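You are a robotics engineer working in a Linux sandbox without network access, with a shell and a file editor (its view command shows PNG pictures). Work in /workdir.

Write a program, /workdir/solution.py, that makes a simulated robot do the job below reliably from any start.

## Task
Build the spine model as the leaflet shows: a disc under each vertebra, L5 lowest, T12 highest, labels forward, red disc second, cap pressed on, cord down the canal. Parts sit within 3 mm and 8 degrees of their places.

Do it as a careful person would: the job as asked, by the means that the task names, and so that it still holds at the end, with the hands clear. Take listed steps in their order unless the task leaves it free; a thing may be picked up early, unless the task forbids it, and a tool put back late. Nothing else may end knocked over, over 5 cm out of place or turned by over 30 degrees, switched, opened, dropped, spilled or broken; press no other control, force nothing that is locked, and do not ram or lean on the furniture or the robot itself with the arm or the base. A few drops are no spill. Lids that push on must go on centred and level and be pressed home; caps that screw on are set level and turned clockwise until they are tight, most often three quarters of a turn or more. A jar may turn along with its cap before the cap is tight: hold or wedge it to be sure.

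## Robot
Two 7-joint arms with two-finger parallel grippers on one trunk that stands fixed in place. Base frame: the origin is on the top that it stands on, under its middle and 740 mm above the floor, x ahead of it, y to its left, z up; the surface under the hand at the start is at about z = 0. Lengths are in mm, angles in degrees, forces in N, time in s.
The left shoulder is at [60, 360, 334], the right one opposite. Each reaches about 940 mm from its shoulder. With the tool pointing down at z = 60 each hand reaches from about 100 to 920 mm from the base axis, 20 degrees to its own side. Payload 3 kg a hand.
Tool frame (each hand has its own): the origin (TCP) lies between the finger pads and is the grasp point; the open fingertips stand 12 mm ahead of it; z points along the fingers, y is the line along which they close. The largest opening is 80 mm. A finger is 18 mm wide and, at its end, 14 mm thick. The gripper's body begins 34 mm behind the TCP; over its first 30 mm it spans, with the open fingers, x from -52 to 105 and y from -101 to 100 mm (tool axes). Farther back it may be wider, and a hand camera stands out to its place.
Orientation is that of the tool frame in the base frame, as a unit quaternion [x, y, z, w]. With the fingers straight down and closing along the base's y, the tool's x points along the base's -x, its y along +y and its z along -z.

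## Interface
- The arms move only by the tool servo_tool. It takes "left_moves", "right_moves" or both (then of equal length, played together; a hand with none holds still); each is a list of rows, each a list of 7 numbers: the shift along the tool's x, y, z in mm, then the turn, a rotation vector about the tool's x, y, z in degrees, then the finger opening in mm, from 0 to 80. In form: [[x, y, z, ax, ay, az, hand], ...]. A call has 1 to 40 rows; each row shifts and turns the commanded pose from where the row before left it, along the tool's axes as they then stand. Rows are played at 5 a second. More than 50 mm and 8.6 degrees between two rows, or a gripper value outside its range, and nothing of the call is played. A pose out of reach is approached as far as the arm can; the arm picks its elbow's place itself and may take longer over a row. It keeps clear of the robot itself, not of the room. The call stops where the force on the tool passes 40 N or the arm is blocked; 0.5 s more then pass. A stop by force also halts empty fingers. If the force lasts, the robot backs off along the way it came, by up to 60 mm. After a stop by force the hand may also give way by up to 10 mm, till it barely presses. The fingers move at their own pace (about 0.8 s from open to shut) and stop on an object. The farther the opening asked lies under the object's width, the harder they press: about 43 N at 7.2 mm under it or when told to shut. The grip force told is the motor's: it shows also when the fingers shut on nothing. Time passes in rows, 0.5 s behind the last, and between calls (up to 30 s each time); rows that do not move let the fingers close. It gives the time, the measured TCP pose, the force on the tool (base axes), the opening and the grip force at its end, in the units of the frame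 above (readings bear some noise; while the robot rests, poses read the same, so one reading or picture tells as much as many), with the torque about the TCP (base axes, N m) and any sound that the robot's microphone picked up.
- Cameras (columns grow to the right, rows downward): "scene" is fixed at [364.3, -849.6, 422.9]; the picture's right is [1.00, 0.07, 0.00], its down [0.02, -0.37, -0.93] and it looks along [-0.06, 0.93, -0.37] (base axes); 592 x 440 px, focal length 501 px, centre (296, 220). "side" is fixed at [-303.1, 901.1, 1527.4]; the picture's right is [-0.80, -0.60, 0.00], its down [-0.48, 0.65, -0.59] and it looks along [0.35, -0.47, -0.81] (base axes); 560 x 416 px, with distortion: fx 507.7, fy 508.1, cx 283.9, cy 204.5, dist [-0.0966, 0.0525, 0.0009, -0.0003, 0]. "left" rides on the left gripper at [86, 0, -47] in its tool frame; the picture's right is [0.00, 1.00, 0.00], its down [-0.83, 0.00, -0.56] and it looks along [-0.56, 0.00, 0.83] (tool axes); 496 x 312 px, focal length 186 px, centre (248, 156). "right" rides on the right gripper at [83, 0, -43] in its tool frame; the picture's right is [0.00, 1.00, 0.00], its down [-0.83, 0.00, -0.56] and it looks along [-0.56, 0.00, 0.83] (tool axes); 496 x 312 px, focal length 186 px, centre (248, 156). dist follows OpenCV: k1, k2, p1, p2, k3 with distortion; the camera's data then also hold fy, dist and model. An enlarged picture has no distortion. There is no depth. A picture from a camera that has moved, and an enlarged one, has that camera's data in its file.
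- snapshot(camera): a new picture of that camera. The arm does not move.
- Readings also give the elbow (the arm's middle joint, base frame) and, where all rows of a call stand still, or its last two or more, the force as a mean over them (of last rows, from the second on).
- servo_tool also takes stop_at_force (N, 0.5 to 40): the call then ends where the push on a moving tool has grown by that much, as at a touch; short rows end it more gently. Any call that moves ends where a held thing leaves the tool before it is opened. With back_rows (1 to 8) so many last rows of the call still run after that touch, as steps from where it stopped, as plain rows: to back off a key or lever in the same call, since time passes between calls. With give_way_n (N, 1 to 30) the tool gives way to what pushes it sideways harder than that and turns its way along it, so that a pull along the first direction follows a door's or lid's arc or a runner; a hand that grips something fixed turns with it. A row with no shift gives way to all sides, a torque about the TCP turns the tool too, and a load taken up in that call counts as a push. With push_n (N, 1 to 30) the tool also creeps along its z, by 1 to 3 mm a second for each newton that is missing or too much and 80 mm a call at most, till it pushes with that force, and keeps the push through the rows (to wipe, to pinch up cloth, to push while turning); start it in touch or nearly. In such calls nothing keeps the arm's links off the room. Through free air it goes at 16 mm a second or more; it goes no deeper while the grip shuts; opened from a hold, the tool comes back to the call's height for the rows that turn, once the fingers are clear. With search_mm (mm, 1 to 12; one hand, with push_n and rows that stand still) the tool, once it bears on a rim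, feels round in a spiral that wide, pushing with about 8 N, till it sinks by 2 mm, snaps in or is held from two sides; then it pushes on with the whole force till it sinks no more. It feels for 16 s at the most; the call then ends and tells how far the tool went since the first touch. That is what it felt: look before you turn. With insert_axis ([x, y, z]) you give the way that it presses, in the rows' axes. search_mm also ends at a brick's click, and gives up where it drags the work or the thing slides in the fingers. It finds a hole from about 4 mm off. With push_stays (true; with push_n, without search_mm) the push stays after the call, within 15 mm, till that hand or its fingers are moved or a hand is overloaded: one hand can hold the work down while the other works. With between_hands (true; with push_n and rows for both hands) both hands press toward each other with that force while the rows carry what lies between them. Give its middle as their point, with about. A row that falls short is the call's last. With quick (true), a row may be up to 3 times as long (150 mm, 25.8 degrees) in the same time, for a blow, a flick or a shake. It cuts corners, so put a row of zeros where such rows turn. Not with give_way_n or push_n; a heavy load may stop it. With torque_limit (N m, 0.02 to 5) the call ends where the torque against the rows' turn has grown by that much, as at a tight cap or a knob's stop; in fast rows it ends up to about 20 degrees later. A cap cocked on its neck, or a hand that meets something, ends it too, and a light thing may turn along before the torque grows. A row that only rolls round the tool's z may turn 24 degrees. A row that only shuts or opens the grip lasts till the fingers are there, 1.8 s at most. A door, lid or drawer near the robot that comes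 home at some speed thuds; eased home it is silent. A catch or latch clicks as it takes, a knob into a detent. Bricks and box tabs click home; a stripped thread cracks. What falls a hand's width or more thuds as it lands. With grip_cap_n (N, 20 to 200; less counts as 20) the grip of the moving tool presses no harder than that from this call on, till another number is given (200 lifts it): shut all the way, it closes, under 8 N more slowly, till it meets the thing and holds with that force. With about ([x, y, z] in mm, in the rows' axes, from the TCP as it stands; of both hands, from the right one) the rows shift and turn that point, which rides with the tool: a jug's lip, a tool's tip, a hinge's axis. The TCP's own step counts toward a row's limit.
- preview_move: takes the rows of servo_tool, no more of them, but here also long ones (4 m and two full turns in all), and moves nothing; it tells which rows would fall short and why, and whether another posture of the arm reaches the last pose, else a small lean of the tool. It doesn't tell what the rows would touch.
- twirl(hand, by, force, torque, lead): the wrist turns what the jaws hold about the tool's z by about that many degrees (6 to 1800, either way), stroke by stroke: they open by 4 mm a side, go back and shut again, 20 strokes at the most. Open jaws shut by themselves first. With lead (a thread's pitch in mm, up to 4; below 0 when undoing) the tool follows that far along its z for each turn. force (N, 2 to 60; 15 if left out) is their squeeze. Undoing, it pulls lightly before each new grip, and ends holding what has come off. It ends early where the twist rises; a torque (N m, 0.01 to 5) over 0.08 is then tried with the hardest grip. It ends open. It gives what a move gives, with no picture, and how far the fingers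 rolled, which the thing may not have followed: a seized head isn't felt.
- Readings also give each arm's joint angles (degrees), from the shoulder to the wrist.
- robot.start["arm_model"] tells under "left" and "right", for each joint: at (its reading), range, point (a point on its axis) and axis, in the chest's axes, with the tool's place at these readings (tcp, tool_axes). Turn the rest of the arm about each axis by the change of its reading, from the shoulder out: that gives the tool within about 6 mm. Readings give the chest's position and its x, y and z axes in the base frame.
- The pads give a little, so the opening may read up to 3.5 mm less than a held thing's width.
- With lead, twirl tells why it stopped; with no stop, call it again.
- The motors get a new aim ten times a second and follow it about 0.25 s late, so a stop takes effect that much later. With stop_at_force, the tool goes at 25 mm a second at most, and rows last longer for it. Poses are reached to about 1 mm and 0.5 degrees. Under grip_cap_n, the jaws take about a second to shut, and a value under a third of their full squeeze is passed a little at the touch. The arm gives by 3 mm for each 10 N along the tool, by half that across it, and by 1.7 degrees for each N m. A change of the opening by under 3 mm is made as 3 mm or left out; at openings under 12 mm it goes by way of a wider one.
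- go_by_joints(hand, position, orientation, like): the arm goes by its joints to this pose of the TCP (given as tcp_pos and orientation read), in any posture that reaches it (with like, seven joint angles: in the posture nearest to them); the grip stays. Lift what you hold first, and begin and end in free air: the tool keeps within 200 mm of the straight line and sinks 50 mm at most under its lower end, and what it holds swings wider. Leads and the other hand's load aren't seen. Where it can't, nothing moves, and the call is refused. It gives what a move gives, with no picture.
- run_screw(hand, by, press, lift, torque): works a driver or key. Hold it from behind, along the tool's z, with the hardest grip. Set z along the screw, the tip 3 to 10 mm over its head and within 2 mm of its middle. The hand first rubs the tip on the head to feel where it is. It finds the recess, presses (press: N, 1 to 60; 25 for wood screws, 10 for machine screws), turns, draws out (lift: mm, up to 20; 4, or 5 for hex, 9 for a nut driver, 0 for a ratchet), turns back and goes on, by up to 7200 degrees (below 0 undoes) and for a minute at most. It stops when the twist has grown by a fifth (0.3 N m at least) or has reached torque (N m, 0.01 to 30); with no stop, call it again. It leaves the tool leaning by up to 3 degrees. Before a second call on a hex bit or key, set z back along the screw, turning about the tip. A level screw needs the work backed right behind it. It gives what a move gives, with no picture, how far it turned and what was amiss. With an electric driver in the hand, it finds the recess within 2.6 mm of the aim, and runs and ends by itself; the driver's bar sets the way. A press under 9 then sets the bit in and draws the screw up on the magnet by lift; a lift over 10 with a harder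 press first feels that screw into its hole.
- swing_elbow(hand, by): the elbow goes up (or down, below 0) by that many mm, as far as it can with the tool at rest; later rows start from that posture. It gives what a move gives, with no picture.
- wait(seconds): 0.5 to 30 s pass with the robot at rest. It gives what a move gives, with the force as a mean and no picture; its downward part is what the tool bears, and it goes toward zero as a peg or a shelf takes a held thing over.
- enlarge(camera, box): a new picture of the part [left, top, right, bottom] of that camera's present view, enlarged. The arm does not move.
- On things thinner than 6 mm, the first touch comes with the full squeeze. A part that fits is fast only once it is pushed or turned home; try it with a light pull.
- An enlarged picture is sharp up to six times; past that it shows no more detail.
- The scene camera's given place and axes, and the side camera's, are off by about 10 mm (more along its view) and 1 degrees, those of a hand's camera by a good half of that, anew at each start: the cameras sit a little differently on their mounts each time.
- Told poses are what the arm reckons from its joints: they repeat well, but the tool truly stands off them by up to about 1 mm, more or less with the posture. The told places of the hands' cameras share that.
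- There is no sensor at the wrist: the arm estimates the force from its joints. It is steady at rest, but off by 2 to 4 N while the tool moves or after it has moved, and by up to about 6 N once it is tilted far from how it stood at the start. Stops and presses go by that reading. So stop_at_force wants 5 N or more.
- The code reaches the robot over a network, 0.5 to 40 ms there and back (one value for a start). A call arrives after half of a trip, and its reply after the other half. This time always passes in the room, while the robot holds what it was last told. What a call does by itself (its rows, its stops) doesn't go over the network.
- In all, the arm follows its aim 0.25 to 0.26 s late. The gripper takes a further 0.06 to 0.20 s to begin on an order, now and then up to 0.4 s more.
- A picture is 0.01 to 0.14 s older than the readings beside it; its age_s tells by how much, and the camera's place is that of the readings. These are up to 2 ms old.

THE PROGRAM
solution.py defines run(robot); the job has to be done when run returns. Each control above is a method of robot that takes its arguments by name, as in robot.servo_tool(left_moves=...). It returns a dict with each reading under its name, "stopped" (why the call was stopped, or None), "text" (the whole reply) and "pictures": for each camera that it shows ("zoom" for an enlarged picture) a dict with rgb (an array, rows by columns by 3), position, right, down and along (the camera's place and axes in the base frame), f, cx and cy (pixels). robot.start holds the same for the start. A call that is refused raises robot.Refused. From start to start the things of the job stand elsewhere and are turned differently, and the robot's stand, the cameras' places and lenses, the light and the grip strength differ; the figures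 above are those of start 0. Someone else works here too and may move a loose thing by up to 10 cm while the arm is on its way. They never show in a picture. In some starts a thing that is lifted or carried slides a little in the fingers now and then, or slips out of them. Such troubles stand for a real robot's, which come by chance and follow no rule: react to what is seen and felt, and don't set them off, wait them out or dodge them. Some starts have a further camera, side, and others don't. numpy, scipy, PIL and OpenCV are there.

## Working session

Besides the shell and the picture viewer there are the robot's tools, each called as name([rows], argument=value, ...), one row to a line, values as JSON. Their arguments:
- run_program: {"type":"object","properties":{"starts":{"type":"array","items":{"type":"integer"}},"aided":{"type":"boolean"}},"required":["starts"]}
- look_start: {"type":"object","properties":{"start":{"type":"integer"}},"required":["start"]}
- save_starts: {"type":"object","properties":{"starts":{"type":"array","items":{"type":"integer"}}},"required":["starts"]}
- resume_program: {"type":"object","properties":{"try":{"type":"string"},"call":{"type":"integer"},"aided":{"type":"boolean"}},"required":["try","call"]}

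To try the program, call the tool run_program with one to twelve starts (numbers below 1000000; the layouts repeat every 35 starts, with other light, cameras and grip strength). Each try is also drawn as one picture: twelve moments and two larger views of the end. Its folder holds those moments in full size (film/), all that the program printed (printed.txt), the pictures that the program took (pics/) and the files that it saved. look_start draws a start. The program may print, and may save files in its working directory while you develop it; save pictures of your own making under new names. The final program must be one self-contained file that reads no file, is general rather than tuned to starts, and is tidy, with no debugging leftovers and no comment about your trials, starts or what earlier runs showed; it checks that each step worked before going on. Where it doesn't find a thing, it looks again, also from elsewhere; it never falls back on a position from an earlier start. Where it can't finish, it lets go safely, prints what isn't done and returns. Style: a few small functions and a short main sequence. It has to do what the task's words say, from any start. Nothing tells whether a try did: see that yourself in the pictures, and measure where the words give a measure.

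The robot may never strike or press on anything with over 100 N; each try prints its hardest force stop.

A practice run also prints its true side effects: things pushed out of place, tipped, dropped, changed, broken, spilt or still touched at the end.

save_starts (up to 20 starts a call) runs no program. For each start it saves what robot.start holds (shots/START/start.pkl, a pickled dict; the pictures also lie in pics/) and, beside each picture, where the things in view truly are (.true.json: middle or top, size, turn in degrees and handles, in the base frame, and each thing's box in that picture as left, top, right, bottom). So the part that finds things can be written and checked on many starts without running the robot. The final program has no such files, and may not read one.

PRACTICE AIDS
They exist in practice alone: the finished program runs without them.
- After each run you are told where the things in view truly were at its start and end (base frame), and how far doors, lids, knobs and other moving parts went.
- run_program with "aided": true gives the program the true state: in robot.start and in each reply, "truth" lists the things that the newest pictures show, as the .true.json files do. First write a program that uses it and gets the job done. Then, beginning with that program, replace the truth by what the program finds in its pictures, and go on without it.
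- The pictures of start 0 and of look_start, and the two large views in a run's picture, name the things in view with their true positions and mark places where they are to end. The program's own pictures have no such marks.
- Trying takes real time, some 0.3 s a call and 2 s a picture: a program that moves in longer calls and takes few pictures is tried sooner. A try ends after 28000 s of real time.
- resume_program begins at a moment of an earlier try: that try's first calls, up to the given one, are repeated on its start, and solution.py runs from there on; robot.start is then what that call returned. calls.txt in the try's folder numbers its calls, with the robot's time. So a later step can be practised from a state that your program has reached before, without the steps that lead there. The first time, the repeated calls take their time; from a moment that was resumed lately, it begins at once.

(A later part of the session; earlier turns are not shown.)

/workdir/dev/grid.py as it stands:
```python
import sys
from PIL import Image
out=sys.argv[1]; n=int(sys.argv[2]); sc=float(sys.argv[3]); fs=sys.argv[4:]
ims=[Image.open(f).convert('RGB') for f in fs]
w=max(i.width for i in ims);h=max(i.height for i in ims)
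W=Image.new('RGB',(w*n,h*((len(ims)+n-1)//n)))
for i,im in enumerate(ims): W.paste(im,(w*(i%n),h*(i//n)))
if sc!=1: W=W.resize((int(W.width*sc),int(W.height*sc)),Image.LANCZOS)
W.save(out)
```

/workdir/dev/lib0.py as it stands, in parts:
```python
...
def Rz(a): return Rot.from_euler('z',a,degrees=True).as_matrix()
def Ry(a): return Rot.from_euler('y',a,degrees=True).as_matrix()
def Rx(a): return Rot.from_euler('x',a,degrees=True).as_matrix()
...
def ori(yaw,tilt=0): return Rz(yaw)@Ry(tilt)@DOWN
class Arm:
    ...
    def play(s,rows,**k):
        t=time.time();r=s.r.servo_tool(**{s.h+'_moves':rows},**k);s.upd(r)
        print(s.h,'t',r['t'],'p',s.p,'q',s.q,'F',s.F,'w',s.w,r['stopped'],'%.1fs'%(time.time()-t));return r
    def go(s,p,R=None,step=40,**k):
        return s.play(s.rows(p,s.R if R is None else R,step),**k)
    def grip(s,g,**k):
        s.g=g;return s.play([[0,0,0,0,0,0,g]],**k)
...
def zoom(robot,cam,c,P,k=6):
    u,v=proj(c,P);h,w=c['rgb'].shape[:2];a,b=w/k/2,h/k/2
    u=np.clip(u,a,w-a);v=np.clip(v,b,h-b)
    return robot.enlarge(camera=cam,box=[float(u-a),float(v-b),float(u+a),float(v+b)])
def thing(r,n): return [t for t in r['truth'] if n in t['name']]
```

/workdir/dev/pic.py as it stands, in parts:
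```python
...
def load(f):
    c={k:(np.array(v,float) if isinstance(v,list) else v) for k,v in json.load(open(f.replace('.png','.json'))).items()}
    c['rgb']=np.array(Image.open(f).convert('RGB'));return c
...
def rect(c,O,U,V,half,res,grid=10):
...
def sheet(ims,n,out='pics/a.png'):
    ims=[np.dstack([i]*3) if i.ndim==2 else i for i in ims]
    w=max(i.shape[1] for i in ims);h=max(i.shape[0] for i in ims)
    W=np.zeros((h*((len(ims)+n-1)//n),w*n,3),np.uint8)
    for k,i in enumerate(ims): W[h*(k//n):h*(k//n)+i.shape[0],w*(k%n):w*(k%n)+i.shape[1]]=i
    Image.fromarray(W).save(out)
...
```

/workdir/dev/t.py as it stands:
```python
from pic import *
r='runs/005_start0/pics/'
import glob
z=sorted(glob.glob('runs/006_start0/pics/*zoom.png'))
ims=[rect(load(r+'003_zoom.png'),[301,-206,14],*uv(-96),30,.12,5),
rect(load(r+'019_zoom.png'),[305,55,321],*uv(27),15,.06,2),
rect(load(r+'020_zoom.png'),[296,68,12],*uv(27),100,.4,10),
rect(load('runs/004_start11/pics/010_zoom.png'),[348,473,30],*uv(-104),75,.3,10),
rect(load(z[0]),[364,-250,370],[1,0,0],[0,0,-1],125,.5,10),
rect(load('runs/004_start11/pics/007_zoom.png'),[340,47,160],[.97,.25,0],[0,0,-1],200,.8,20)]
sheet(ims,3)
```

View /workdir/pics/a.png

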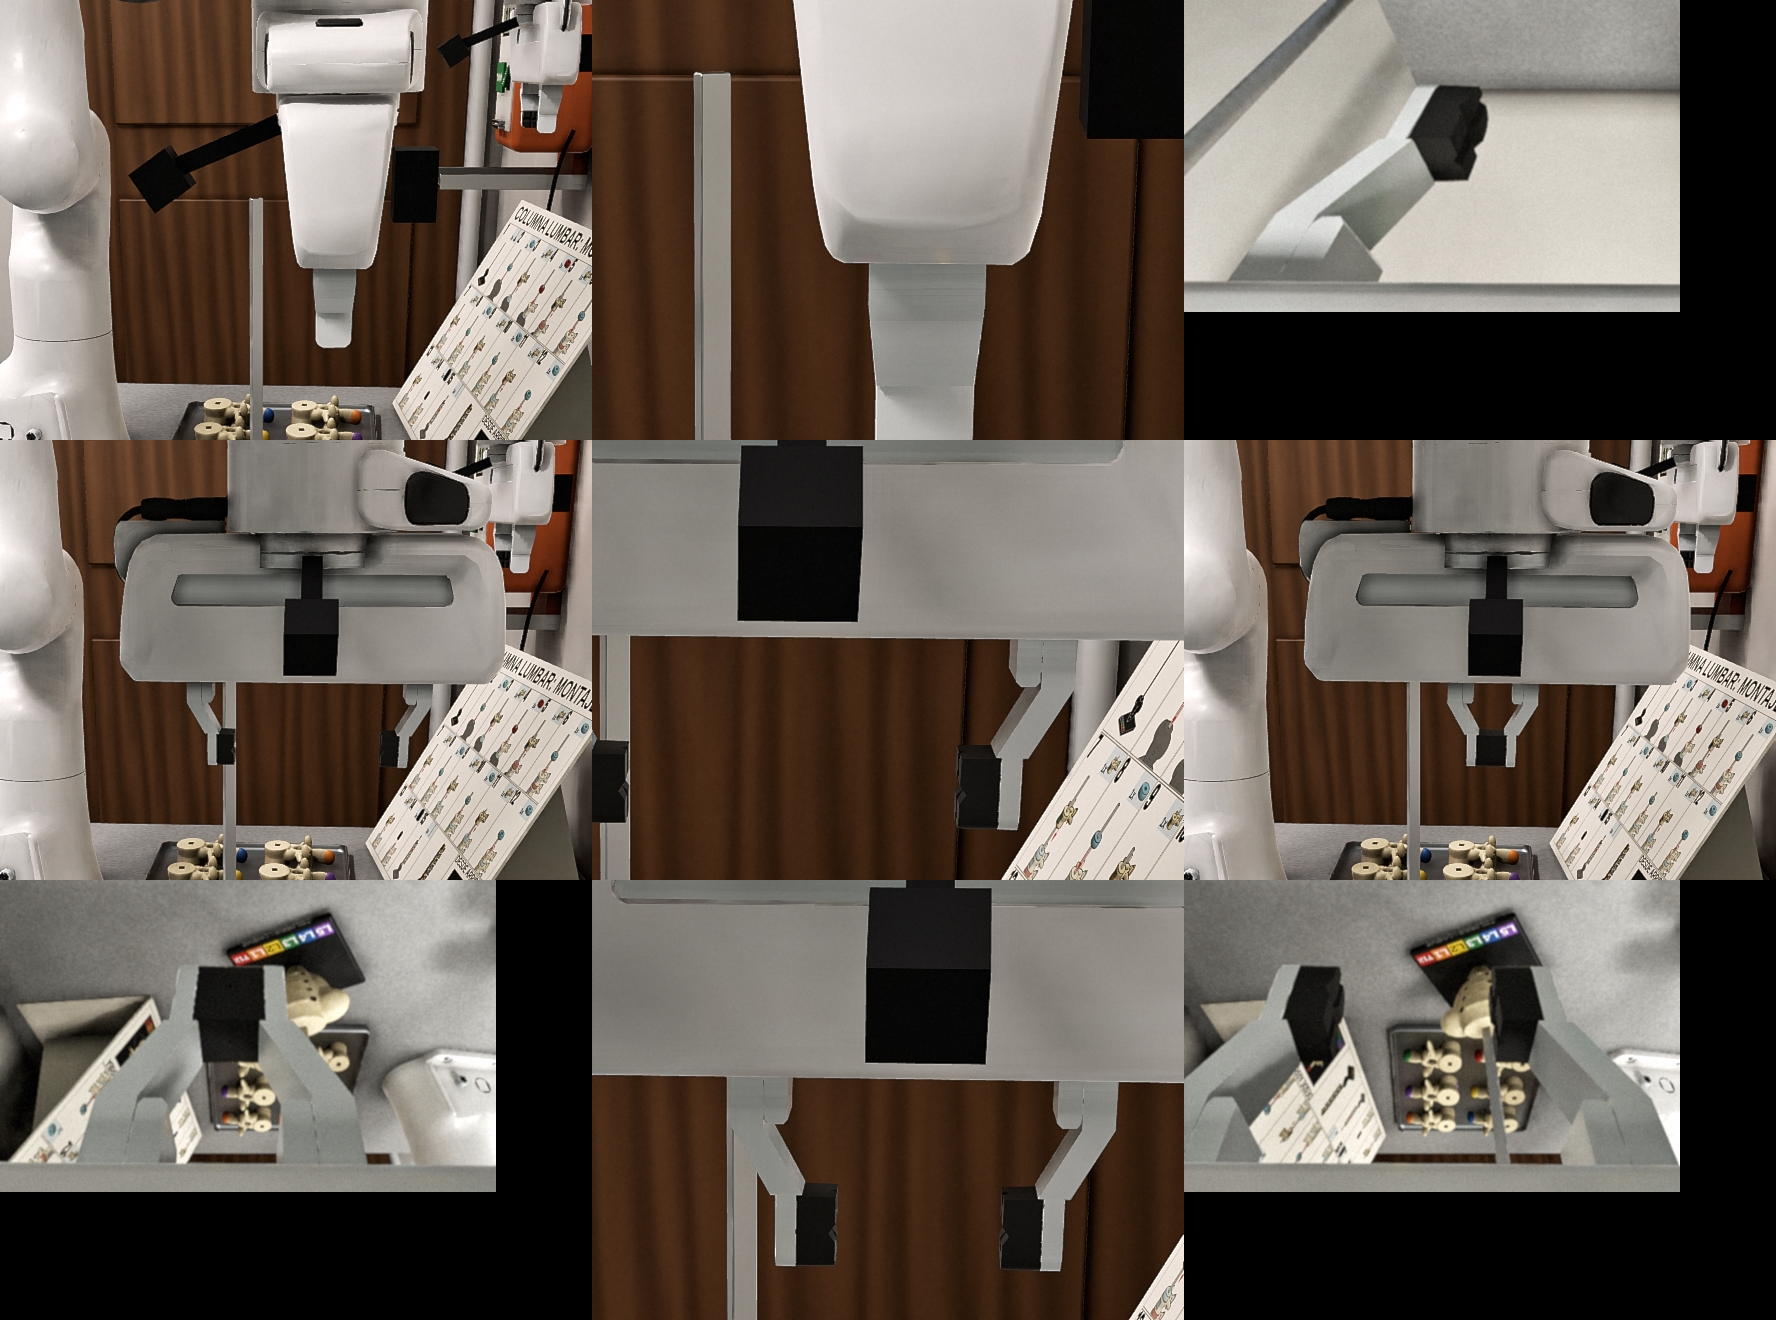

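```bash
cd /workdir; rm -f pics/a.png; python3 dev/t.py
```

```text
(no output)
```

View /workdir/pics/a.png

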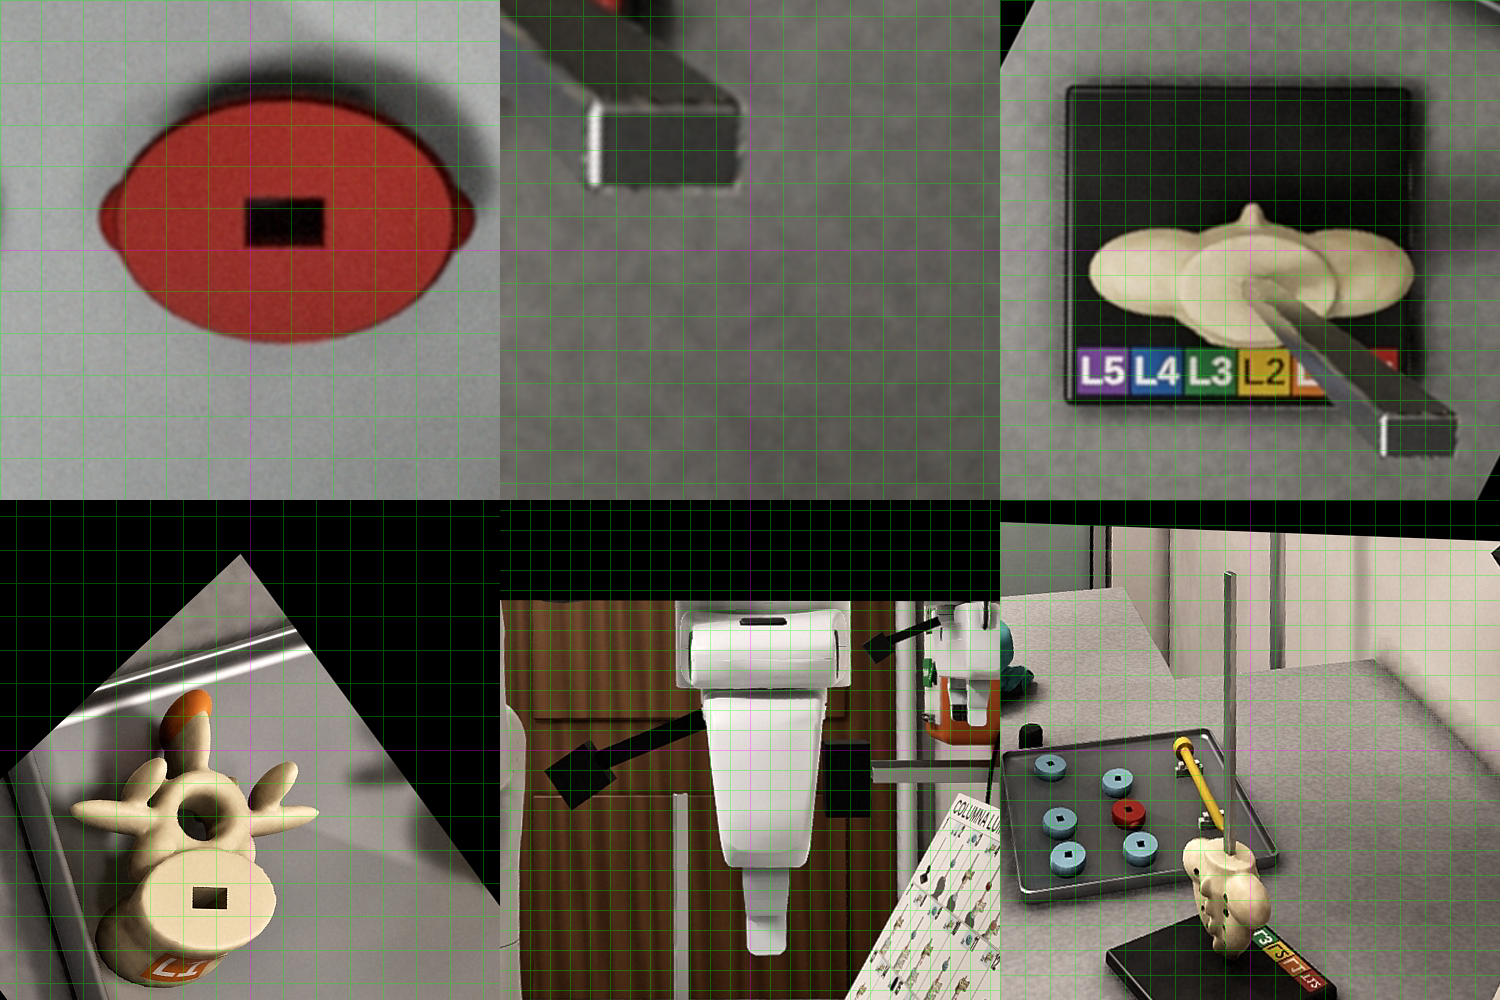

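```bash
cd /workdir; cat > dev/t.py <<'E'
import pickle,numpy as np
from scipy.spatial.transform import Rotation as Rot
np.set_printoptions(precision=2,suppress=True,linewidth=200)
for s in range(0,35,1):
    st=pickle.load(open(f'shots/{s}/start.pkl','rb'));o=[]
    for h in('left','right'):
        c=st['pictures'][h];R=Rot.from_quat(st[h+'_orientation']).as_matrix()
        o.append(f"{np.round(R.T@(c['position']-st[h+'_tcp_pos']))} {R.T@c['along']} {c['f']} {c['rgb'].shape[:2]} {c.get('model','')}")
    if s<8 or 'model' in c: print(s,*o,st['pictures']['scene'].get('model',''),st['pictures']['scene']['rgb'].shape)
E
python3 dev/t.py
cat dev/lib0.py > solution.py; cat >> solution.py <<'E'
def run(robot):
    L=Arm(robot,'left');R=Arm(robot,'right');S=robot.start['pictures']['scene']
    st=thing(robot.start,'sacrum')[0];rod=np.array(st['centre'])+Rz(st['yaw'])@[0,-11,160]
    R.g=60
    R.go([301,-272,100],ori(9,32))
    R.go([301,-272,30],ori(9,32))
    R.go([301,-272,5],stop_at_force=6)
    R.go(R.p+[0,0,3])
    R.grip(0)
    R.go(R.p+[0,0,30])
    c=robot.snapshot(camera='right')['pictures']['right'];zoom(robot,'right',c,R.p,3.5)
    zoom(robot,'scene',S,R.p,6)
    R.go([360,-150,370]);
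    O=ori(st['yaw'],32)
    O=ori(st['yaw']+90,32)
    R.go(rod+[0,0,30],O)
    c=robot.snapshot(camera='right')['pictures']['right'];zoom(robot,'right',c,R.p,3.5)
    R.go(rod+[0,0,-5],O,stop_at_force=5)
    zoom(robot,'scene',S,rod,6)
    r=R.play([[0,0,0,0,0,0,0]]*3,push_n=5,search_mm=4,insert_axis=[float(v) for v in R.R.T@[0,0,-1]]);print(r['text'])
    zoom(robot,'scene',S,rod,6)
    R.go(R.p+[0,0,-25],stop_at_force=8)
    c=robot.snapshot(camera='right')['pictures']['right'];zoom(robot,'right',c,R.p,3.5)
    zoom(robot,'scene',S,rod,6)
    r=R.grip(60);print([l for l in r['text'].split('\n') if not l.startswith(('left_','right_'))])
    zoom(robot,'scene',S,rod-[0,0,130],2.5)
    R.go(R.p+[0,0,60])
E
```

```text
0 [ 86.   1. -46.] [-0.56  0.    0.83] 186.1 (312, 496)  [ 84.   0. -43.] [-0.56  0.    0.83] 186.1 (312, 496)   (440, 592, 3)
1 [ 86.   1. -46.] [-0.56 -0.    0.83] 186.1 (312, 496)  [ 86.   0. -47.] [-0.56  0.    0.83] 186.1 (312, 496)   (440, 592, 3)
2 [ 86.   1. -46.] [-0.56 -0.    0.83] 186.1 (312, 496)  [ 86.   0. -47.] [-0.56 -0.    0.83] 186.1 (312, 496)   (440, 592, 3)
3 [ 86.   1. -46.] [-0.56  0.    0.83] 186.1 (312, 496)  [ 86.   0. -47.] [-0.56  0.    0.83] 186.1 (312, 496)   (440, 592, 3)
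4 [ 86.   1. -46.] [-0.56  0.    0.83] 186.1 (312, 496)  [ 86.   0. -47.] [-0.56  0.    0.83] 186.1 (312, 496)   (440, 592, 3)
5 [ 86.   1. -46.] [-0.56  0.    0.83] 186.1 (312, 496)  [ 86.   0. -47.] [-0.56  0.    0.83] 186.1 (312, 496)   (440, 592, 3)
6 [ 86.   1. -46.] [-0.56  0.    0.83] 186.1 (312, 496)  [ 86.   0. -47.] [-0.56 -0.    0.83] 186.1 (312, 496)   (440, 592, 3)
7 [ 86.   1. -46.] [-0.56  0.    0.83] 186.1 (312, 496)  [ 86.   0. -47.] [-0.56 -0.    0.83] 186.1 (312, 496)   (440, 592, 3)
```

run_program(starts=[0], aided=true)

```text
start 0: the program ran to its end; ended at 27 s after 24 calls; force stops 0; side effects: none; picture: runs/007_start0/film.png
truly, at the start (base frame, mm): sacrum stand middle [296.0, 68.0, 161.0], turned 27.0 degrees; spinal disc middle [233.0, -272.0, 9.0], turned -81.0 degrees; purple-tipped vertebra middle [357.0, 361.0, 20.0], turned -85.0 degrees; bulging disc middle [301.0, -206.0, 9.0], turned -96.0 degrees; blue-tipped vertebra middle [251.0, 458.0, 20.0], turned -94.0 degrees; spinal disc middle [233.0, -140.0, 9.0], turned -86.0 degrees; green-tipped vertebra middle [357.0, 259.0, 20.0], turned -90.0 degrees; spinal disc middle [301.0, -272.0, 9.0], turned -81.0 degrees; yellow-tipped vertebra middle [250.0, 362.0, 20.0], turned -85.0 degrees; spinal disc middle [233.0, -206.0, 9.0], turned -96.0 degrees; orange-tipped vertebra middle [359.0, 457.0, 20.0], turned -94.0 degrees; spinal disc middle [301.0, -140.0, 9.0], turned -86.0 degrees; red-tipped vertebra middle [250.0, 260.0, 20.0], turned -90.0 degrees; spinal cord rod middle [381.0, -228.0, 18.0], turned 180.0 degrees; end cap middle [231.0, -391.0, 12.0], turned -87.0 degrees; health booklet middle [684.0, 274.0, 388.0], turned -90.0 degrees
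truly, at the end (base frame, mm): sacrum stand middle [296.0, 68.0, 161.0], turned 27.0 degrees; spinal disc middle [233.0, -272.0, 9.0], turned -81.0 degrees; purple-tipped vertebra middle [357.0, 361.0, 20.0], turned -85.0 degrees; bulging disc middle [301.0, -205.0, 9.0], turned -96.0 degrees; blue-tipped vertebra middle [251.0, 458.0, 20.0], turned -94.0 degrees; spinal disc middle [233.0, -140.0, 9.0], turned -86.0 degrees; green-tipped vertebra middle [357.0, 259.0, 20.0], turned -90.0 degrees; spinal disc middle [300.0, 59.0, 105.0], turned 26.0 degrees; yellow-tipped vertebra middle [250.0, 362.0, 20.0], turned -85.0 degrees; spinal disc middle [233.0, -206.0, 9.0], turned -96.0 degrees; orange-tipped vertebra middle [359.0, 457.0, 20.0], turned -94.0 degrees; spinal disc middle [301.0, -140.0, 9.0], turned -86.0 degrees; red-tipped vertebra middle [250.0, 260.0, 20.0], turned -90.0 degrees; spinal cord rod middle [381.0, -228.0, 18.0], turned 180.0 degrees; end cap middle [231.0, -391.0, 12.0], turned -87.0 degrees; health booklet middle [684.0, 274.0, 388.0], turned -90.0 degrees
nded pose now lies on the row's line, as far along as the tool got 2.3s
right t 5.1 p [ 301.3 -271.8   21.8] q [14.9, 15.6, 2.8, 157.8, 6.4, 38.3, 2.8] F [0.0, -1.0, 2.1] w 59.9 None 0.8s
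right t 6.5 p [ 301.2 -271.8   21.8] q [14.9, 15.6, 2.8, 157.8, 6.4, 38.3, 2.8] F [-0.1, -0.7, 2.1] w 44.5 None 2.3s
right t 7.4 p [ 301.6 -271.8   52.4] q [14.9, 9.0, 2.8, 159.2, 6.2, 43.7, 3.2] F [1.1, -0.5, 2.0] w 44.5 None 1.2s
right t 9.9 p [ 360.3 -148.6  369.8] q [19.7, -13.8, 8.5, 126.1, 11.8, 98.0, 17.1] F [1.1, -0.8, 2.9] w 44.5 None 3.0s
right t 13.2 p [300.3  57.8 350.9] q [40.6, 0.7, 29.2, 114.5, -23.4, 88.1, -41.7] F [2.3, -0.3, 2.0] w 44.5 None 4.0s
right t 14.7 p [300.1  58.5 336.2] q [40.5, 1.4, 29.2, 115.8, -23.5, 86.2, -40.9] F [0.0, 2.5, 2.4] w 44.5 stopped in row 1 (right hand): the force on the tool changed by as much as was asked; the commanded pose now lies on the row's line, as far along as the tool got 1.8s
right t 23.2 p [300.2  59.6 273.2] q [41.1, 6.9, 29.5, 119.3, -27.7, 81.1, -35.5] F [0.5, -0.1, 3.4] w 44.5 None 11.8s
t: 23.2
left_tcp_pos: [575.7, 385.9, 368.6]
left_orientation: [0.0, 1.0, 0.0, -0.001]
left_ft_force: [1.0, -0.4, 1.0]
left_mean force: [0.98, -0.28, 1.06]
left_wrist_torque: [0.02, -0.17, -0.02]
left_grip_width: 79.9
left_grip_force: 0.0
left_joint angles: [-3.6, -6.8, 0.7, 121.0, 0.1, 65.9, -3.0]
left_elbow: [104.1, 362.2, 657.9]
right_tcp_pos: [300.2, 59.6, 273.2]
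right_orientation: [0.817, -0.496, 0.251, 0.15]
right_ft_force: [0.5, -0.1, 3.4]
right_mean force: [0.59, 0.15, 1.98]
right_wrist_torque: [0.1, 0.28, 0.13]
right_grip_width: 44.5
right_grip_force: 42.4
right_joint angles: [41.1, 6.9, 29.5, 119.3, -27.7, 81.1, -35.5]
right_elbow: [116.0, -258.2, 638.9]
right joints allow a turn about the tool's z of: [150.0, -170.0]
the right tool went since the first touch: [-0.6, 1.1, -62.6]
chest position: [0.0, 0.0, 334.1]
chest axes: [[1.0, 0.0, 0.0], [0.0, 1.0, 0.0], [0.0, 0.0, 1.0]]
right t 24.7 p [299.3  59.7 247.8] q [41.4, 9.4, 29.3, 120.3, -29.2, 79.0, -33.4] F [1.2, -1.9, 2.1] w 44.5 None 2.0s
right t 25.9 p [299.3  59.7 247.8] q [41.3, 9.4, 29.3, 120.3, -29.2, 79.0, -33.4] F [1.2, -1.9, 2.2] w 60.5 None 1.1s
['t: 25.9', "right joints allow a turn about the tool's z of: [150.0, -190.0]", 'chest position: [0.0, 0.0, 334.1]', 'chest axes: [[1.0, 0.0, 0.0], [0.0, 1.0, 0.0], [0.0, 0.0, 1.0]]', 'heard: thud']
right t 26.8 p [299.4  59.6 308.3] q [41.0, 4.5, 29.8, 116.8, -26.4, 85.3, -38.0] F [0.1, -1.0, 0.3] w 60.5 None 0.7s
```

```bash
cd /workdir; head -4 runs/007_start0/printed.txt | cut -c1-200; python3 dev/grid.py pics/a.png 4 0.75 $(ls runs/007_start0/pics/*zoom.png)
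```

```text
right t 2.1 p [ 300.3 -272.8  100.2] q [15.0, -1.3, 2.5, 160.4, 5.8, 52.7, 3.7] F [1.6, 1.2, 3.0] w 59.9 None 1.5s
right t 3.1 p [ 301.7 -271.5   29.3] q [15.0, 14.1, 2.8, 158.0, 6.4, 39.8, 2.9] F [0.9, 0.0, 3.2] w 59.9 None 0.7s
right t 4.4 p [ 301.6 -271.7   19.4] q [14.9, 16.2, 2.8, 157.6, 6.5, 37.9, 2.8] F [0.9, -0.2, 3.6] w 59.9 stopped in row 1 (right hand): the force on the tool changed by as much as was asked; the comm
right t 5.1 p [ 301.3 -271.8   21.8] q [14.9, 15.6, 2.8, 157.8, 6.4, 38.3, 2.8] F [0.0, -1.0, 2.1] w 59.9 None 0.8s
```

View /workdir/pics/a.png

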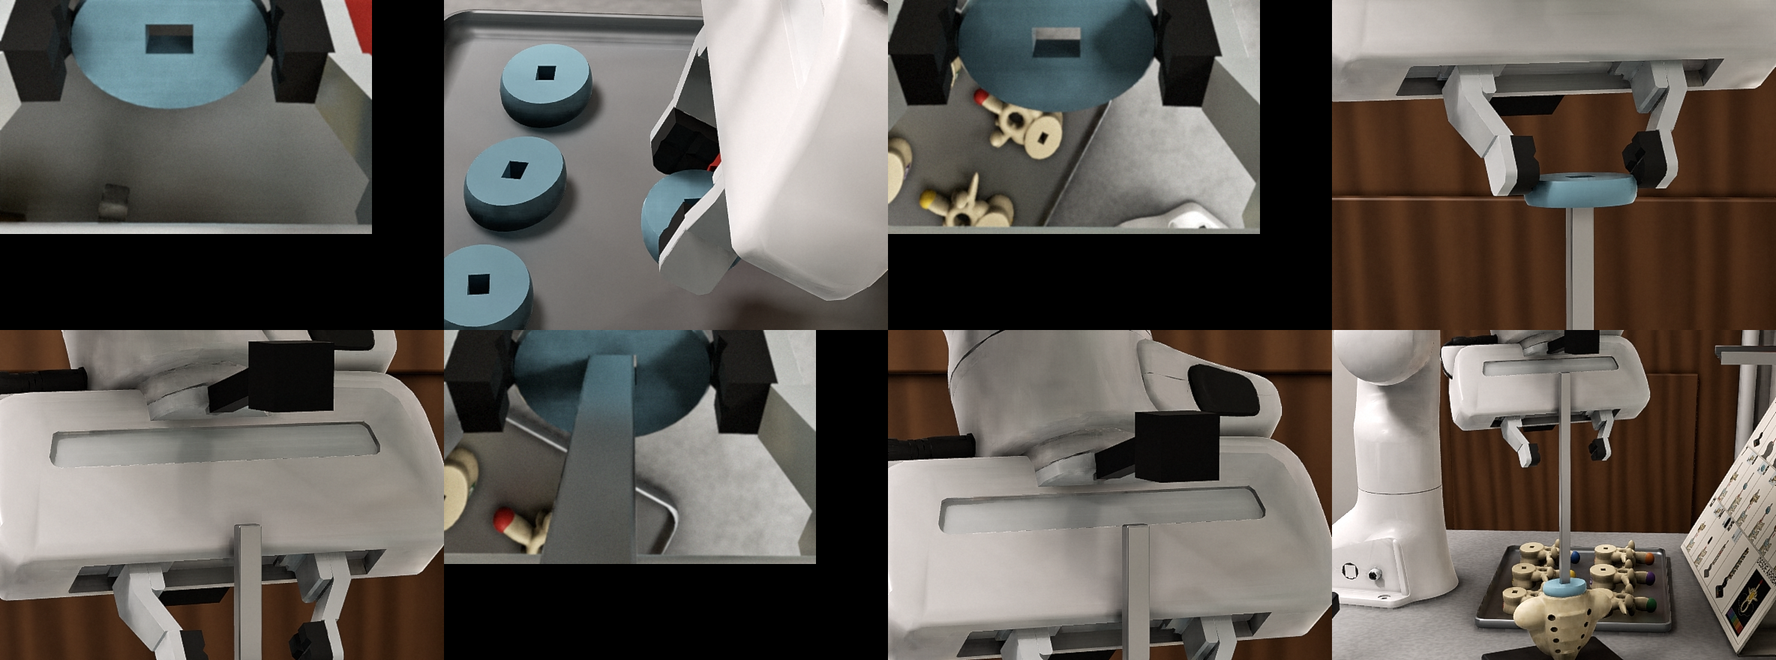

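```bash
cd /workdir; sed -i "s/r\['stopped'\],'%.1fs'/(r['stopped'] or '')[:30],'%.1fs'/" dev/lib0.py; cat dev/lib0.py > solution.py; cat >> solution.py <<'E'
def run(robot):
    L=Arm(robot,'left');R=Arm(robot,'right');S=robot.start['pictures']['scene']
    R.g=50
    for t in (0,32):
        R.go([480,-200,60],ori(0,t));R.go([480,-200,20]);R.go([480,-200,0],step=1,stop_at_force=5);R.go([480,-200,80])
    def show(A,P,yaw,z,g,at):
        A.g=g;A.go([*P,120],ori(yaw,20));A.go([*P,z+15]);A.go([*P,z],stop_at_force=6);A.grip(0);p=A.p.copy();O=A.R.copy()
        A.go(p+[0,0,120]);A.go(at,Rx(-75)@ori(0,0))
        zoom(robot,'scene',S,A.p+[0,0,-20],6)
        A.go(at,Rx(-95)@Ry(20)@ori(0,0))
        zoom(robot,'scene',S,A.p+[0,0,-20],6)
        A.go(p+[0,0,120],O);A.go(p+[0,0,1]);A.grip(g);A.go(p+[0,0,120])
    show(R,[301,-272],9,17,54,[400,-620,300])
    try:
        R.g=44;R.go([330,-391,120],ori(0,38));R.go([231,-391,60]);R.go([231,-391,16],stop_at_force=6);R.grip(0);R.go([250,-391,70]);R.go([380,-391,200])
        R.go([400,-620,300],Rx(-95)@Ry(20)@ori(0,0));zoom(robot,'scene',S,R.p+[0,0,-20],5)
        R.go([400,-620,300],Rx(-112)@ori(0,0));zoom(robot,'scene',S,R.p+[0,0,-20],5)
    except robot.Refused as e: print(e)
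    L.g=60;L.go([480,385,400]);L.go([330,359,200],ori(5,20));L.go([330,359,45]);L.go([330,359,22],stop_at_force=6);L.grip(0);L.go([330,359,200]);L.go([400,150,450],Rx(-90)@ori(0,0))
    zoom(robot,'scene',S,L.p+[0,0,-20],9)
    L.go([400,150,450],Rx(-90)@ori(0,20))
    zoom(robot,'scene',S,L.p+[0,0,-20],9)
    L.go([400,150,450],ori(0,20))
    zoom(robot,'scene',S,L.p+[0,0,-20],9)
    L.go([400,150,450],ori(90,20))
    zoom(robot,'scene',S,L.p+[0,0,-20],9)
E
```

```text
(no output)
```

run_program(starts=[0], aided=true)

```text
start 0: the program ran to its end; ended at 62 s after 45 calls; force stops 1, the hardest at 59 N; side effects: vertebra l5 is still touched; spine cap is still touched; picture: runs/008_start0/film.png
truly, at the start (base frame, mm): sacrum stand middle [296.0, 68.0, 161.0], turned 27.0 degrees; spinal disc middle [233.0, -272.0, 9.0], turned -81.0 degrees; purple-tipped vertebra middle [357.0, 361.0, 20.0], turned -85.0 degrees; bulging disc middle [301.0, -206.0, 9.0], turned -96.0 degrees; blue-tipped vertebra middle [251.0, 458.0, 20.0], turned -94.0 degrees; spinal disc middle [233.0, -140.0, 9.0], turned -86.0 degrees; green-tipped vertebra middle [357.0, 259.0, 20.0], turned -90.0 degrees; spinal disc middle [301.0, -272.0, 9.0], turned -81.0 degrees; yellow-tipped vertebra middle [250.0, 362.0, 20.0], turned -85.0 degrees; spinal disc middle [233.0, -206.0, 9.0], turned -96.0 degrees; orange-tipped vertebra middle [359.0, 457.0, 20.0], turned -94.0 degrees; spinal disc middle [301.0, -140.0, 9.0], turned -86.0 degrees; red-tipped vertebra middle [250.0, 260.0, 20.0], turned -90.0 degrees; spinal cord rod middle [381.0, -228.0, 18.0], turned 180.0 degrees; end cap middle [231.0, -391.0, 12.0], turned -87.0 degrees; health booklet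 middle [684.0, 274.0, 388.0], turned -90.0 degrees
truly, at the end (base frame, mm): sacrum stand middle [296.0, 68.0, 161.0], turned 27.0 degrees; spinal disc middle [233.0, -272.0, 9.0], turned -81.0 degrees; purple-tipped vertebra middle [400.0, 178.0, 447.0], turned 0.0 degrees; bulging disc middle [301.0, -206.0, 9.0], turned -96.0 degrees; blue-tipped vertebra middle [251.0, 458.0, 20.0], turned -94.0 degrees; spinal disc middle [233.0, -140.0, 9.0], turned -86.0 degrees; green-tipped vertebra middle [357.0, 259.0, 20.0], turned -90.0 degrees; spinal disc middle [299.0, -272.0, 9.0], turned -81.0 degrees; yellow-tipped vertebra middle [250.0, 362.0, 20.0], turned -85.0 degrees; spinal disc middle [233.0, -206.0, 9.0], turned -96.0 degrees; orange-tipped vertebra middle [359.0, 457.0, 20.0], turned -94.0 degrees; spinal disc middle [301.0, -140.0, 9.0], turned -86.0 degrees; red-tipped vertebra middle [250.0, 260.0, 20.0], turned -90.0 degrees; spinal cord rod middle [381.0, -228.0, 18.0], turned -180.0 degrees; end cap middle [409.0, -632.0, 304.0], turned 84.0 degrees; health booklet middle [684.0, 99.0, 388.0], turned -90.0 degrees
2.2  137.3] q [3.0, -17.7, 18.0, 168.3, 10.7, 49.2, 2.1] F [1.6, -0.4, 1.5] w 44.5  3.8s
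right t 27.5 p [ 298.8 -271.1   20.5] q [1.2, 12.6, 15.4, 165.8, -3.6, 22.1, 11.8] F [-0.1, -0.8, 2.4] w 44.5  1.4s
right t 28.4 p [ 298.6 -271.1   20.4] q [1.2, 12.6, 15.4, 165.9, -3.6, 22.0, 11.8] F [-0.4, -0.7, 2.5] w 54.5  1.2s
right t 29.7 p [ 300.  -271.7  139.5] q [1.2, -17.7, 19.8, 167.8, 11.6, 49.8, 1.4] F [-0.2, 0.3, 1.2] w 54.5  1.0s
right t 31.1 p [ 329.5 -392.3  119.7] q [-13.4, 1.3, 8.3, 153.2, -3.5, 63.5, -2.6] F [0.6, 0.5, 5.2] w 43.6  1.1s
right t 32.2 p [ 231.6 -390.    60. ] q [-14.1, 2.5, 6.9, 169.5, -6.4, 45.9, -1.3] F [1.6, -0.7, 5.4] w 43.6  0.9s
right t 34.4 p [ 231.8 -391.2   28. ] q [-14.2, 11.3, 5.5, 167.7, -9.6, 39.2, 0.9] F [2.2, 1.0, 5.5] w 43.6 stopped in row 2 (right hand): 2.2s
right t 35.8 p [ 231.8 -391.1   28.2] q [-14.1, 11.3, 5.6, 167.7, -9.6, 39.2, 0.9] F [1.6, 0.9, 4.6] w 25.9  2.3s
right t 36.7 p [ 248.7 -390.7   70.8] q [-13.9, 1.5, 7.2, 167.0, -5.4, 49.5, -2.0] F [1.8, 0.8, 3.6] w 25.9  1.2s
right t 38.2 p [ 381.  -390.9  199.4] q [-12.2, -2.9, 8.0, 142.1, -2.1, 78.7, -3.3] F [1.3, 0.4, 3.0] w 25.9  2.0s
right t 41.3 p [ 399.6 -620.1  300.9] q [-16.5, 3.9, 9.7, 144.9, -81.5, 101.8, 61.2] F [2.3, -1.4, 1.5] w 25.9  4.2s
right t 42.7 p [ 400.5 -619.5  300. ] q [-15.5, 6.1, 8.8, 155.8, -103.8, 109.4, 70.6] F [3.4, -3.2, 1.5] w 25.9  1.8s
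left t 43.8 p [479.7 384.7 399.5] q [-3.7, -24.8, 0.3, 134.1, 0.1, 70.6, -3.5] F [-1.5, -0.5, 0.2] w 59.9  1.3s
left t 45.7 p [329.2 359.1 200.3] q [-2.8, -25.4, 2.3, 163.3, 2.6, 62.2, 2.6] F [1.4, -0.3, 2.2] w 59.9  2.1s
left t 47.0 p [331.1 358.7  44.9] q [-2.7, 7.3, 2.5, 164.3, 2.6, 28.7, 2.4] F [0.0, -0.2, 1.2] w 59.9  1.7s
left t 48.4 p [329.5 358.8  22.1] q [-2.7, 12.7, 2.4, 163.5, 2.4, 24.0, 2.4] F [1.0, -1.7, 1.2] w 59.9  1.9s
left t 50.2 p [329.5 358.8  22.1] q [-2.6, 12.7, 2.3, 163.5, 2.3, 24.0, 2.5] F [1.0, -1.7, 1.3] w 51.5  3.2s
left t 51.8 p [329.2 360.  200.2] q [-2.7, -25.3, 2.1, 163.3, 2.4, 62.2, 2.5] F [0.4, -0.9, 1.6] w 51.5  2.8s
left t 54.7 p [399.8 150.  450.3] q [24.1, -34.1, -19.8, 156.1, 85.1, 78.0, -33.9] F [0.0, -1.2, -1.0] w 51.5  4.8s
left t 55.8 p [400.4 151.1 449.9] q [28.0, -19.5, -26.8, 143.2, 72.8, 99.3, -35.8] F [3.1, -0.1, 1.8] w 51.5  1.8s
left t 58.8 p [400.  149.1 450.8] q [22.0, -17.1, 4.2, 117.4, 9.9, 97.9, 25.8] F [0.5, 0.3, 0.9] w 51.5  4.9s
left t 61.7 p [400.1 150.2 449.4] q [7.0, -35.7, 13.1, 137.1, 27.9, 73.3, 101.0] F [0.0, -0.8, -1.3] w 51.5  5.1s
```

```bash
cd /workdir; head -14 runs/008_start0/printed.txt | cut -c1-200; python3 dev/grid.py pics/a.png 4 0.75 $(ls runs/008_start0/pics/*zoom.png)
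```

```text
right t 1.9 p [ 479.8 -200.    59.5] q [15.8, 17.4, 4.2, 146.1, -4.3, 16.5, 23.9] F [2.0, -0.2, 1.7] w 50.0  1.5s
right t 2.6 p [ 480.1 -199.7   20.8] q [17.0, 24.3, 2.8, 144.4, -5.7, 11.3, 24.9] F [-1.2, 0.8, 1.7] w 50.0  0.5s
right t 5.5 p [ 479.8 -200.1   12.5] q [17.3, 25.8, 2.4, 144.0, -5.8, 10.2, 25.0] F [1.4, 0.3, -0.5] w 50.0 stopped in row 12 (right hand) 2.0s
right t 6.4 p [ 480.1 -200.2   80.4] q [15.3, 13.7, 4.9, 146.8, -3.6, 19.3, 23.2] F [1.6, -1.0, 1.2] w 50.0  0.8s
right t 7.9 p [ 480.3 -200.1   60.5] q [8.9, 28.0, 8.6, 123.0, 6.2, 60.5, 13.1] F [-0.4, -1.6, 2.0] w 50.0  1.1s
right t 8.8 p [ 480.2 -200.    19.3] q [9.3, 33.6, 8.2, 121.7, 5.7, 56.3, 12.8] F [1.3, -1.2, 3.6] w 50.0  0.7s
right t 10.7 p [ 479.7 -200.1   15.3] q [9.4, 34.0, 8.1, 121.6, 5.7, 55.8, 12.8] F [1.3, -1.2, 3.9] w 50.0 stopped in row 7 (right hand): 1.4s
right t 11.7 p [ 479.6 -200.2   80.1] q [8.8, 25.2, 8.8, 123.7, 6.4, 62.4, 13.2] F [1.6, -0.6, 1.7] w 50.0  1.0s
right t 13.9 p [ 301.9 -271.3  120.3] q [9.3, -12.7, 10.5, 168.0, 7.7, 44.7, 4.0] F [2.2, -0.1, 4.2] w 54.0  1.7s
right t 15.0 p [ 301.6 -271.4   33. ] q [8.5, 9.2, 9.8, 166.1, 3.2, 25.0, 6.6] F [2.6, -1.3, 4.3] w 54.0  0.8s
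right t 16.4 p [ 300.2 -271.8   19. ] q [8.8, 12.7, 9.2, 165.6, 2.3, 21.9, 7.1] F [2.4, 0.4, 2.7] w 54.0 stopped in row 1 (right hand): 2.0s
right t 18.6 p [ 299.2 -271.6   19. ] q [8.7, 12.7, 9.3, 165.8, 2.4, 21.7, 7.0] F [2.6, -0.4, 2.5] w 44.5  7.4s
right t 19.7 p [ 299.2 -271.7  138.4] q [8.7, -17.3, 11.3, 168.2, 8.5, 49.1, 3.5] F [1.3, -0.3, 0.9] w 44.5  1.9s
right t 22.2 p [ 401.9 -620.   299.4] q [-35.7, -18.1, 19.8, 157.5, -89.3, 63.2, 48.8] F [2.5, 1.3, 2.3] w 44.5  3.3s
```

View /workdir/pics/a.png

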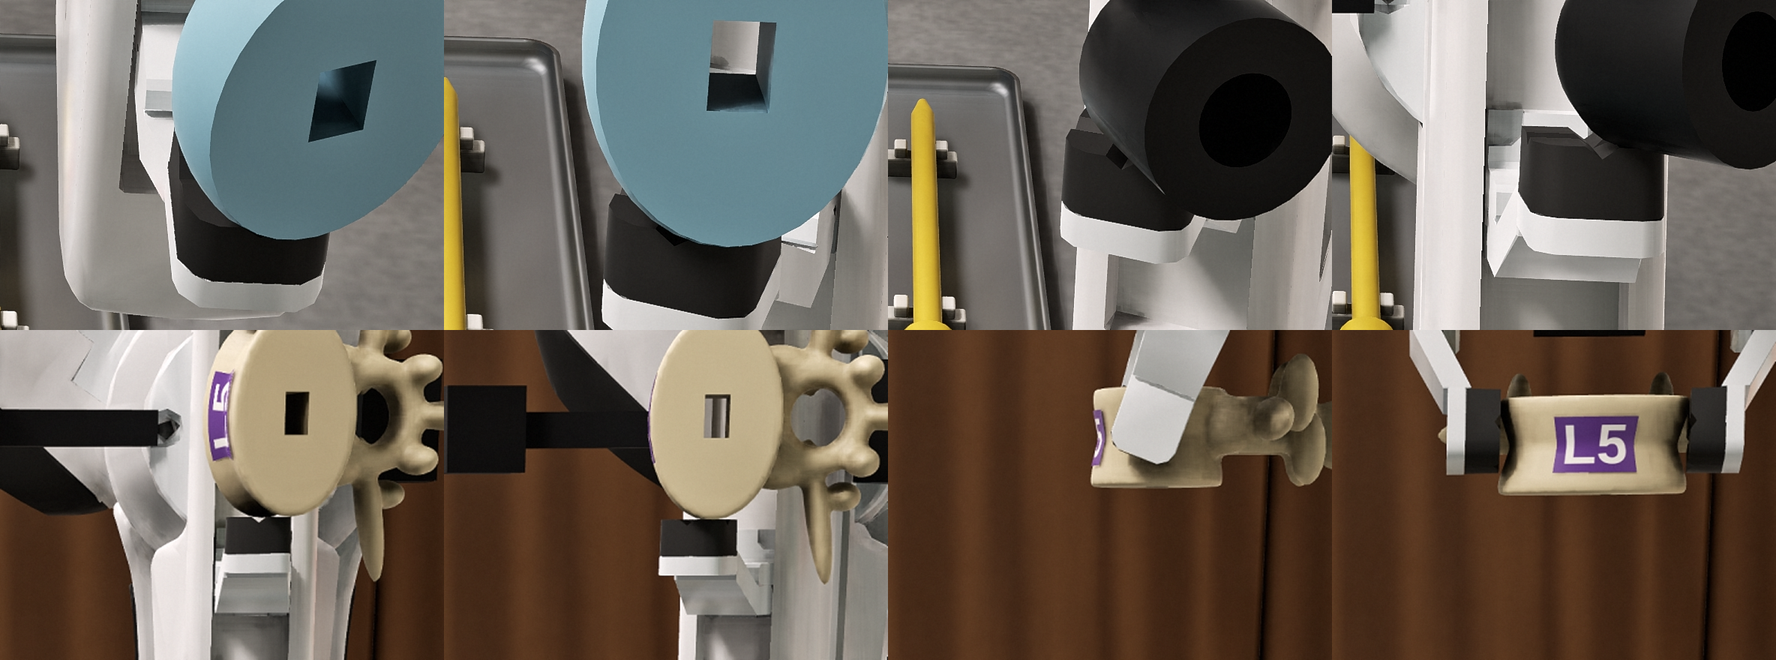

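```bash
cd /workdir; sed -n 15,16p runs/008_start0/printed.txt | cut -c1-200; cat > dev/t.py <<'E'
from pic import *
r='runs/005_start0/pics/'
S=lambda s,c='scene':load(f'shots/{s}/pics/000_{c}.png')
ims=[rect(load(r+'018_left.png'),[300,0,5],[0,-1,0],[-1,0,0],600,2,100),
rect(S(7),[300,0,350],[1,0,0],[0,0,-1],500,1.667,100),
rect(S(1),[350,570,250],[1,0,0],[0,0,-1],400,1.333,100),
rect(S(8),[300,0,0],[0,-1,0],[-1,0,0],900,3,100),
rect(S(15),[0,0,400],[1,0,0],[0,0,-1],500,1.667,100),
rect(S(6),[0,0,300],[1,0,0],[0,0,-1],400,1.333,100),
]
sheet(ims,3)
E
rm pics/a.png; python3 dev/t.py
```

```text
right t 23.5 p [ 399.4 -620.3  299.9] q [-34.2, 4.0, 27.4, 145.0, -81.8, 102.1, 60.7] F [1.5, -2.2, 1.1] w 44.5  1.7s
right t 26.4 p [ 298.5 -272.2  137.3] q [3.0, -17.7, 18.0, 168.3, 10.7, 49.2, 2.1] F [1.6, -0.4, 1.5] w 44.5  3.8s
```

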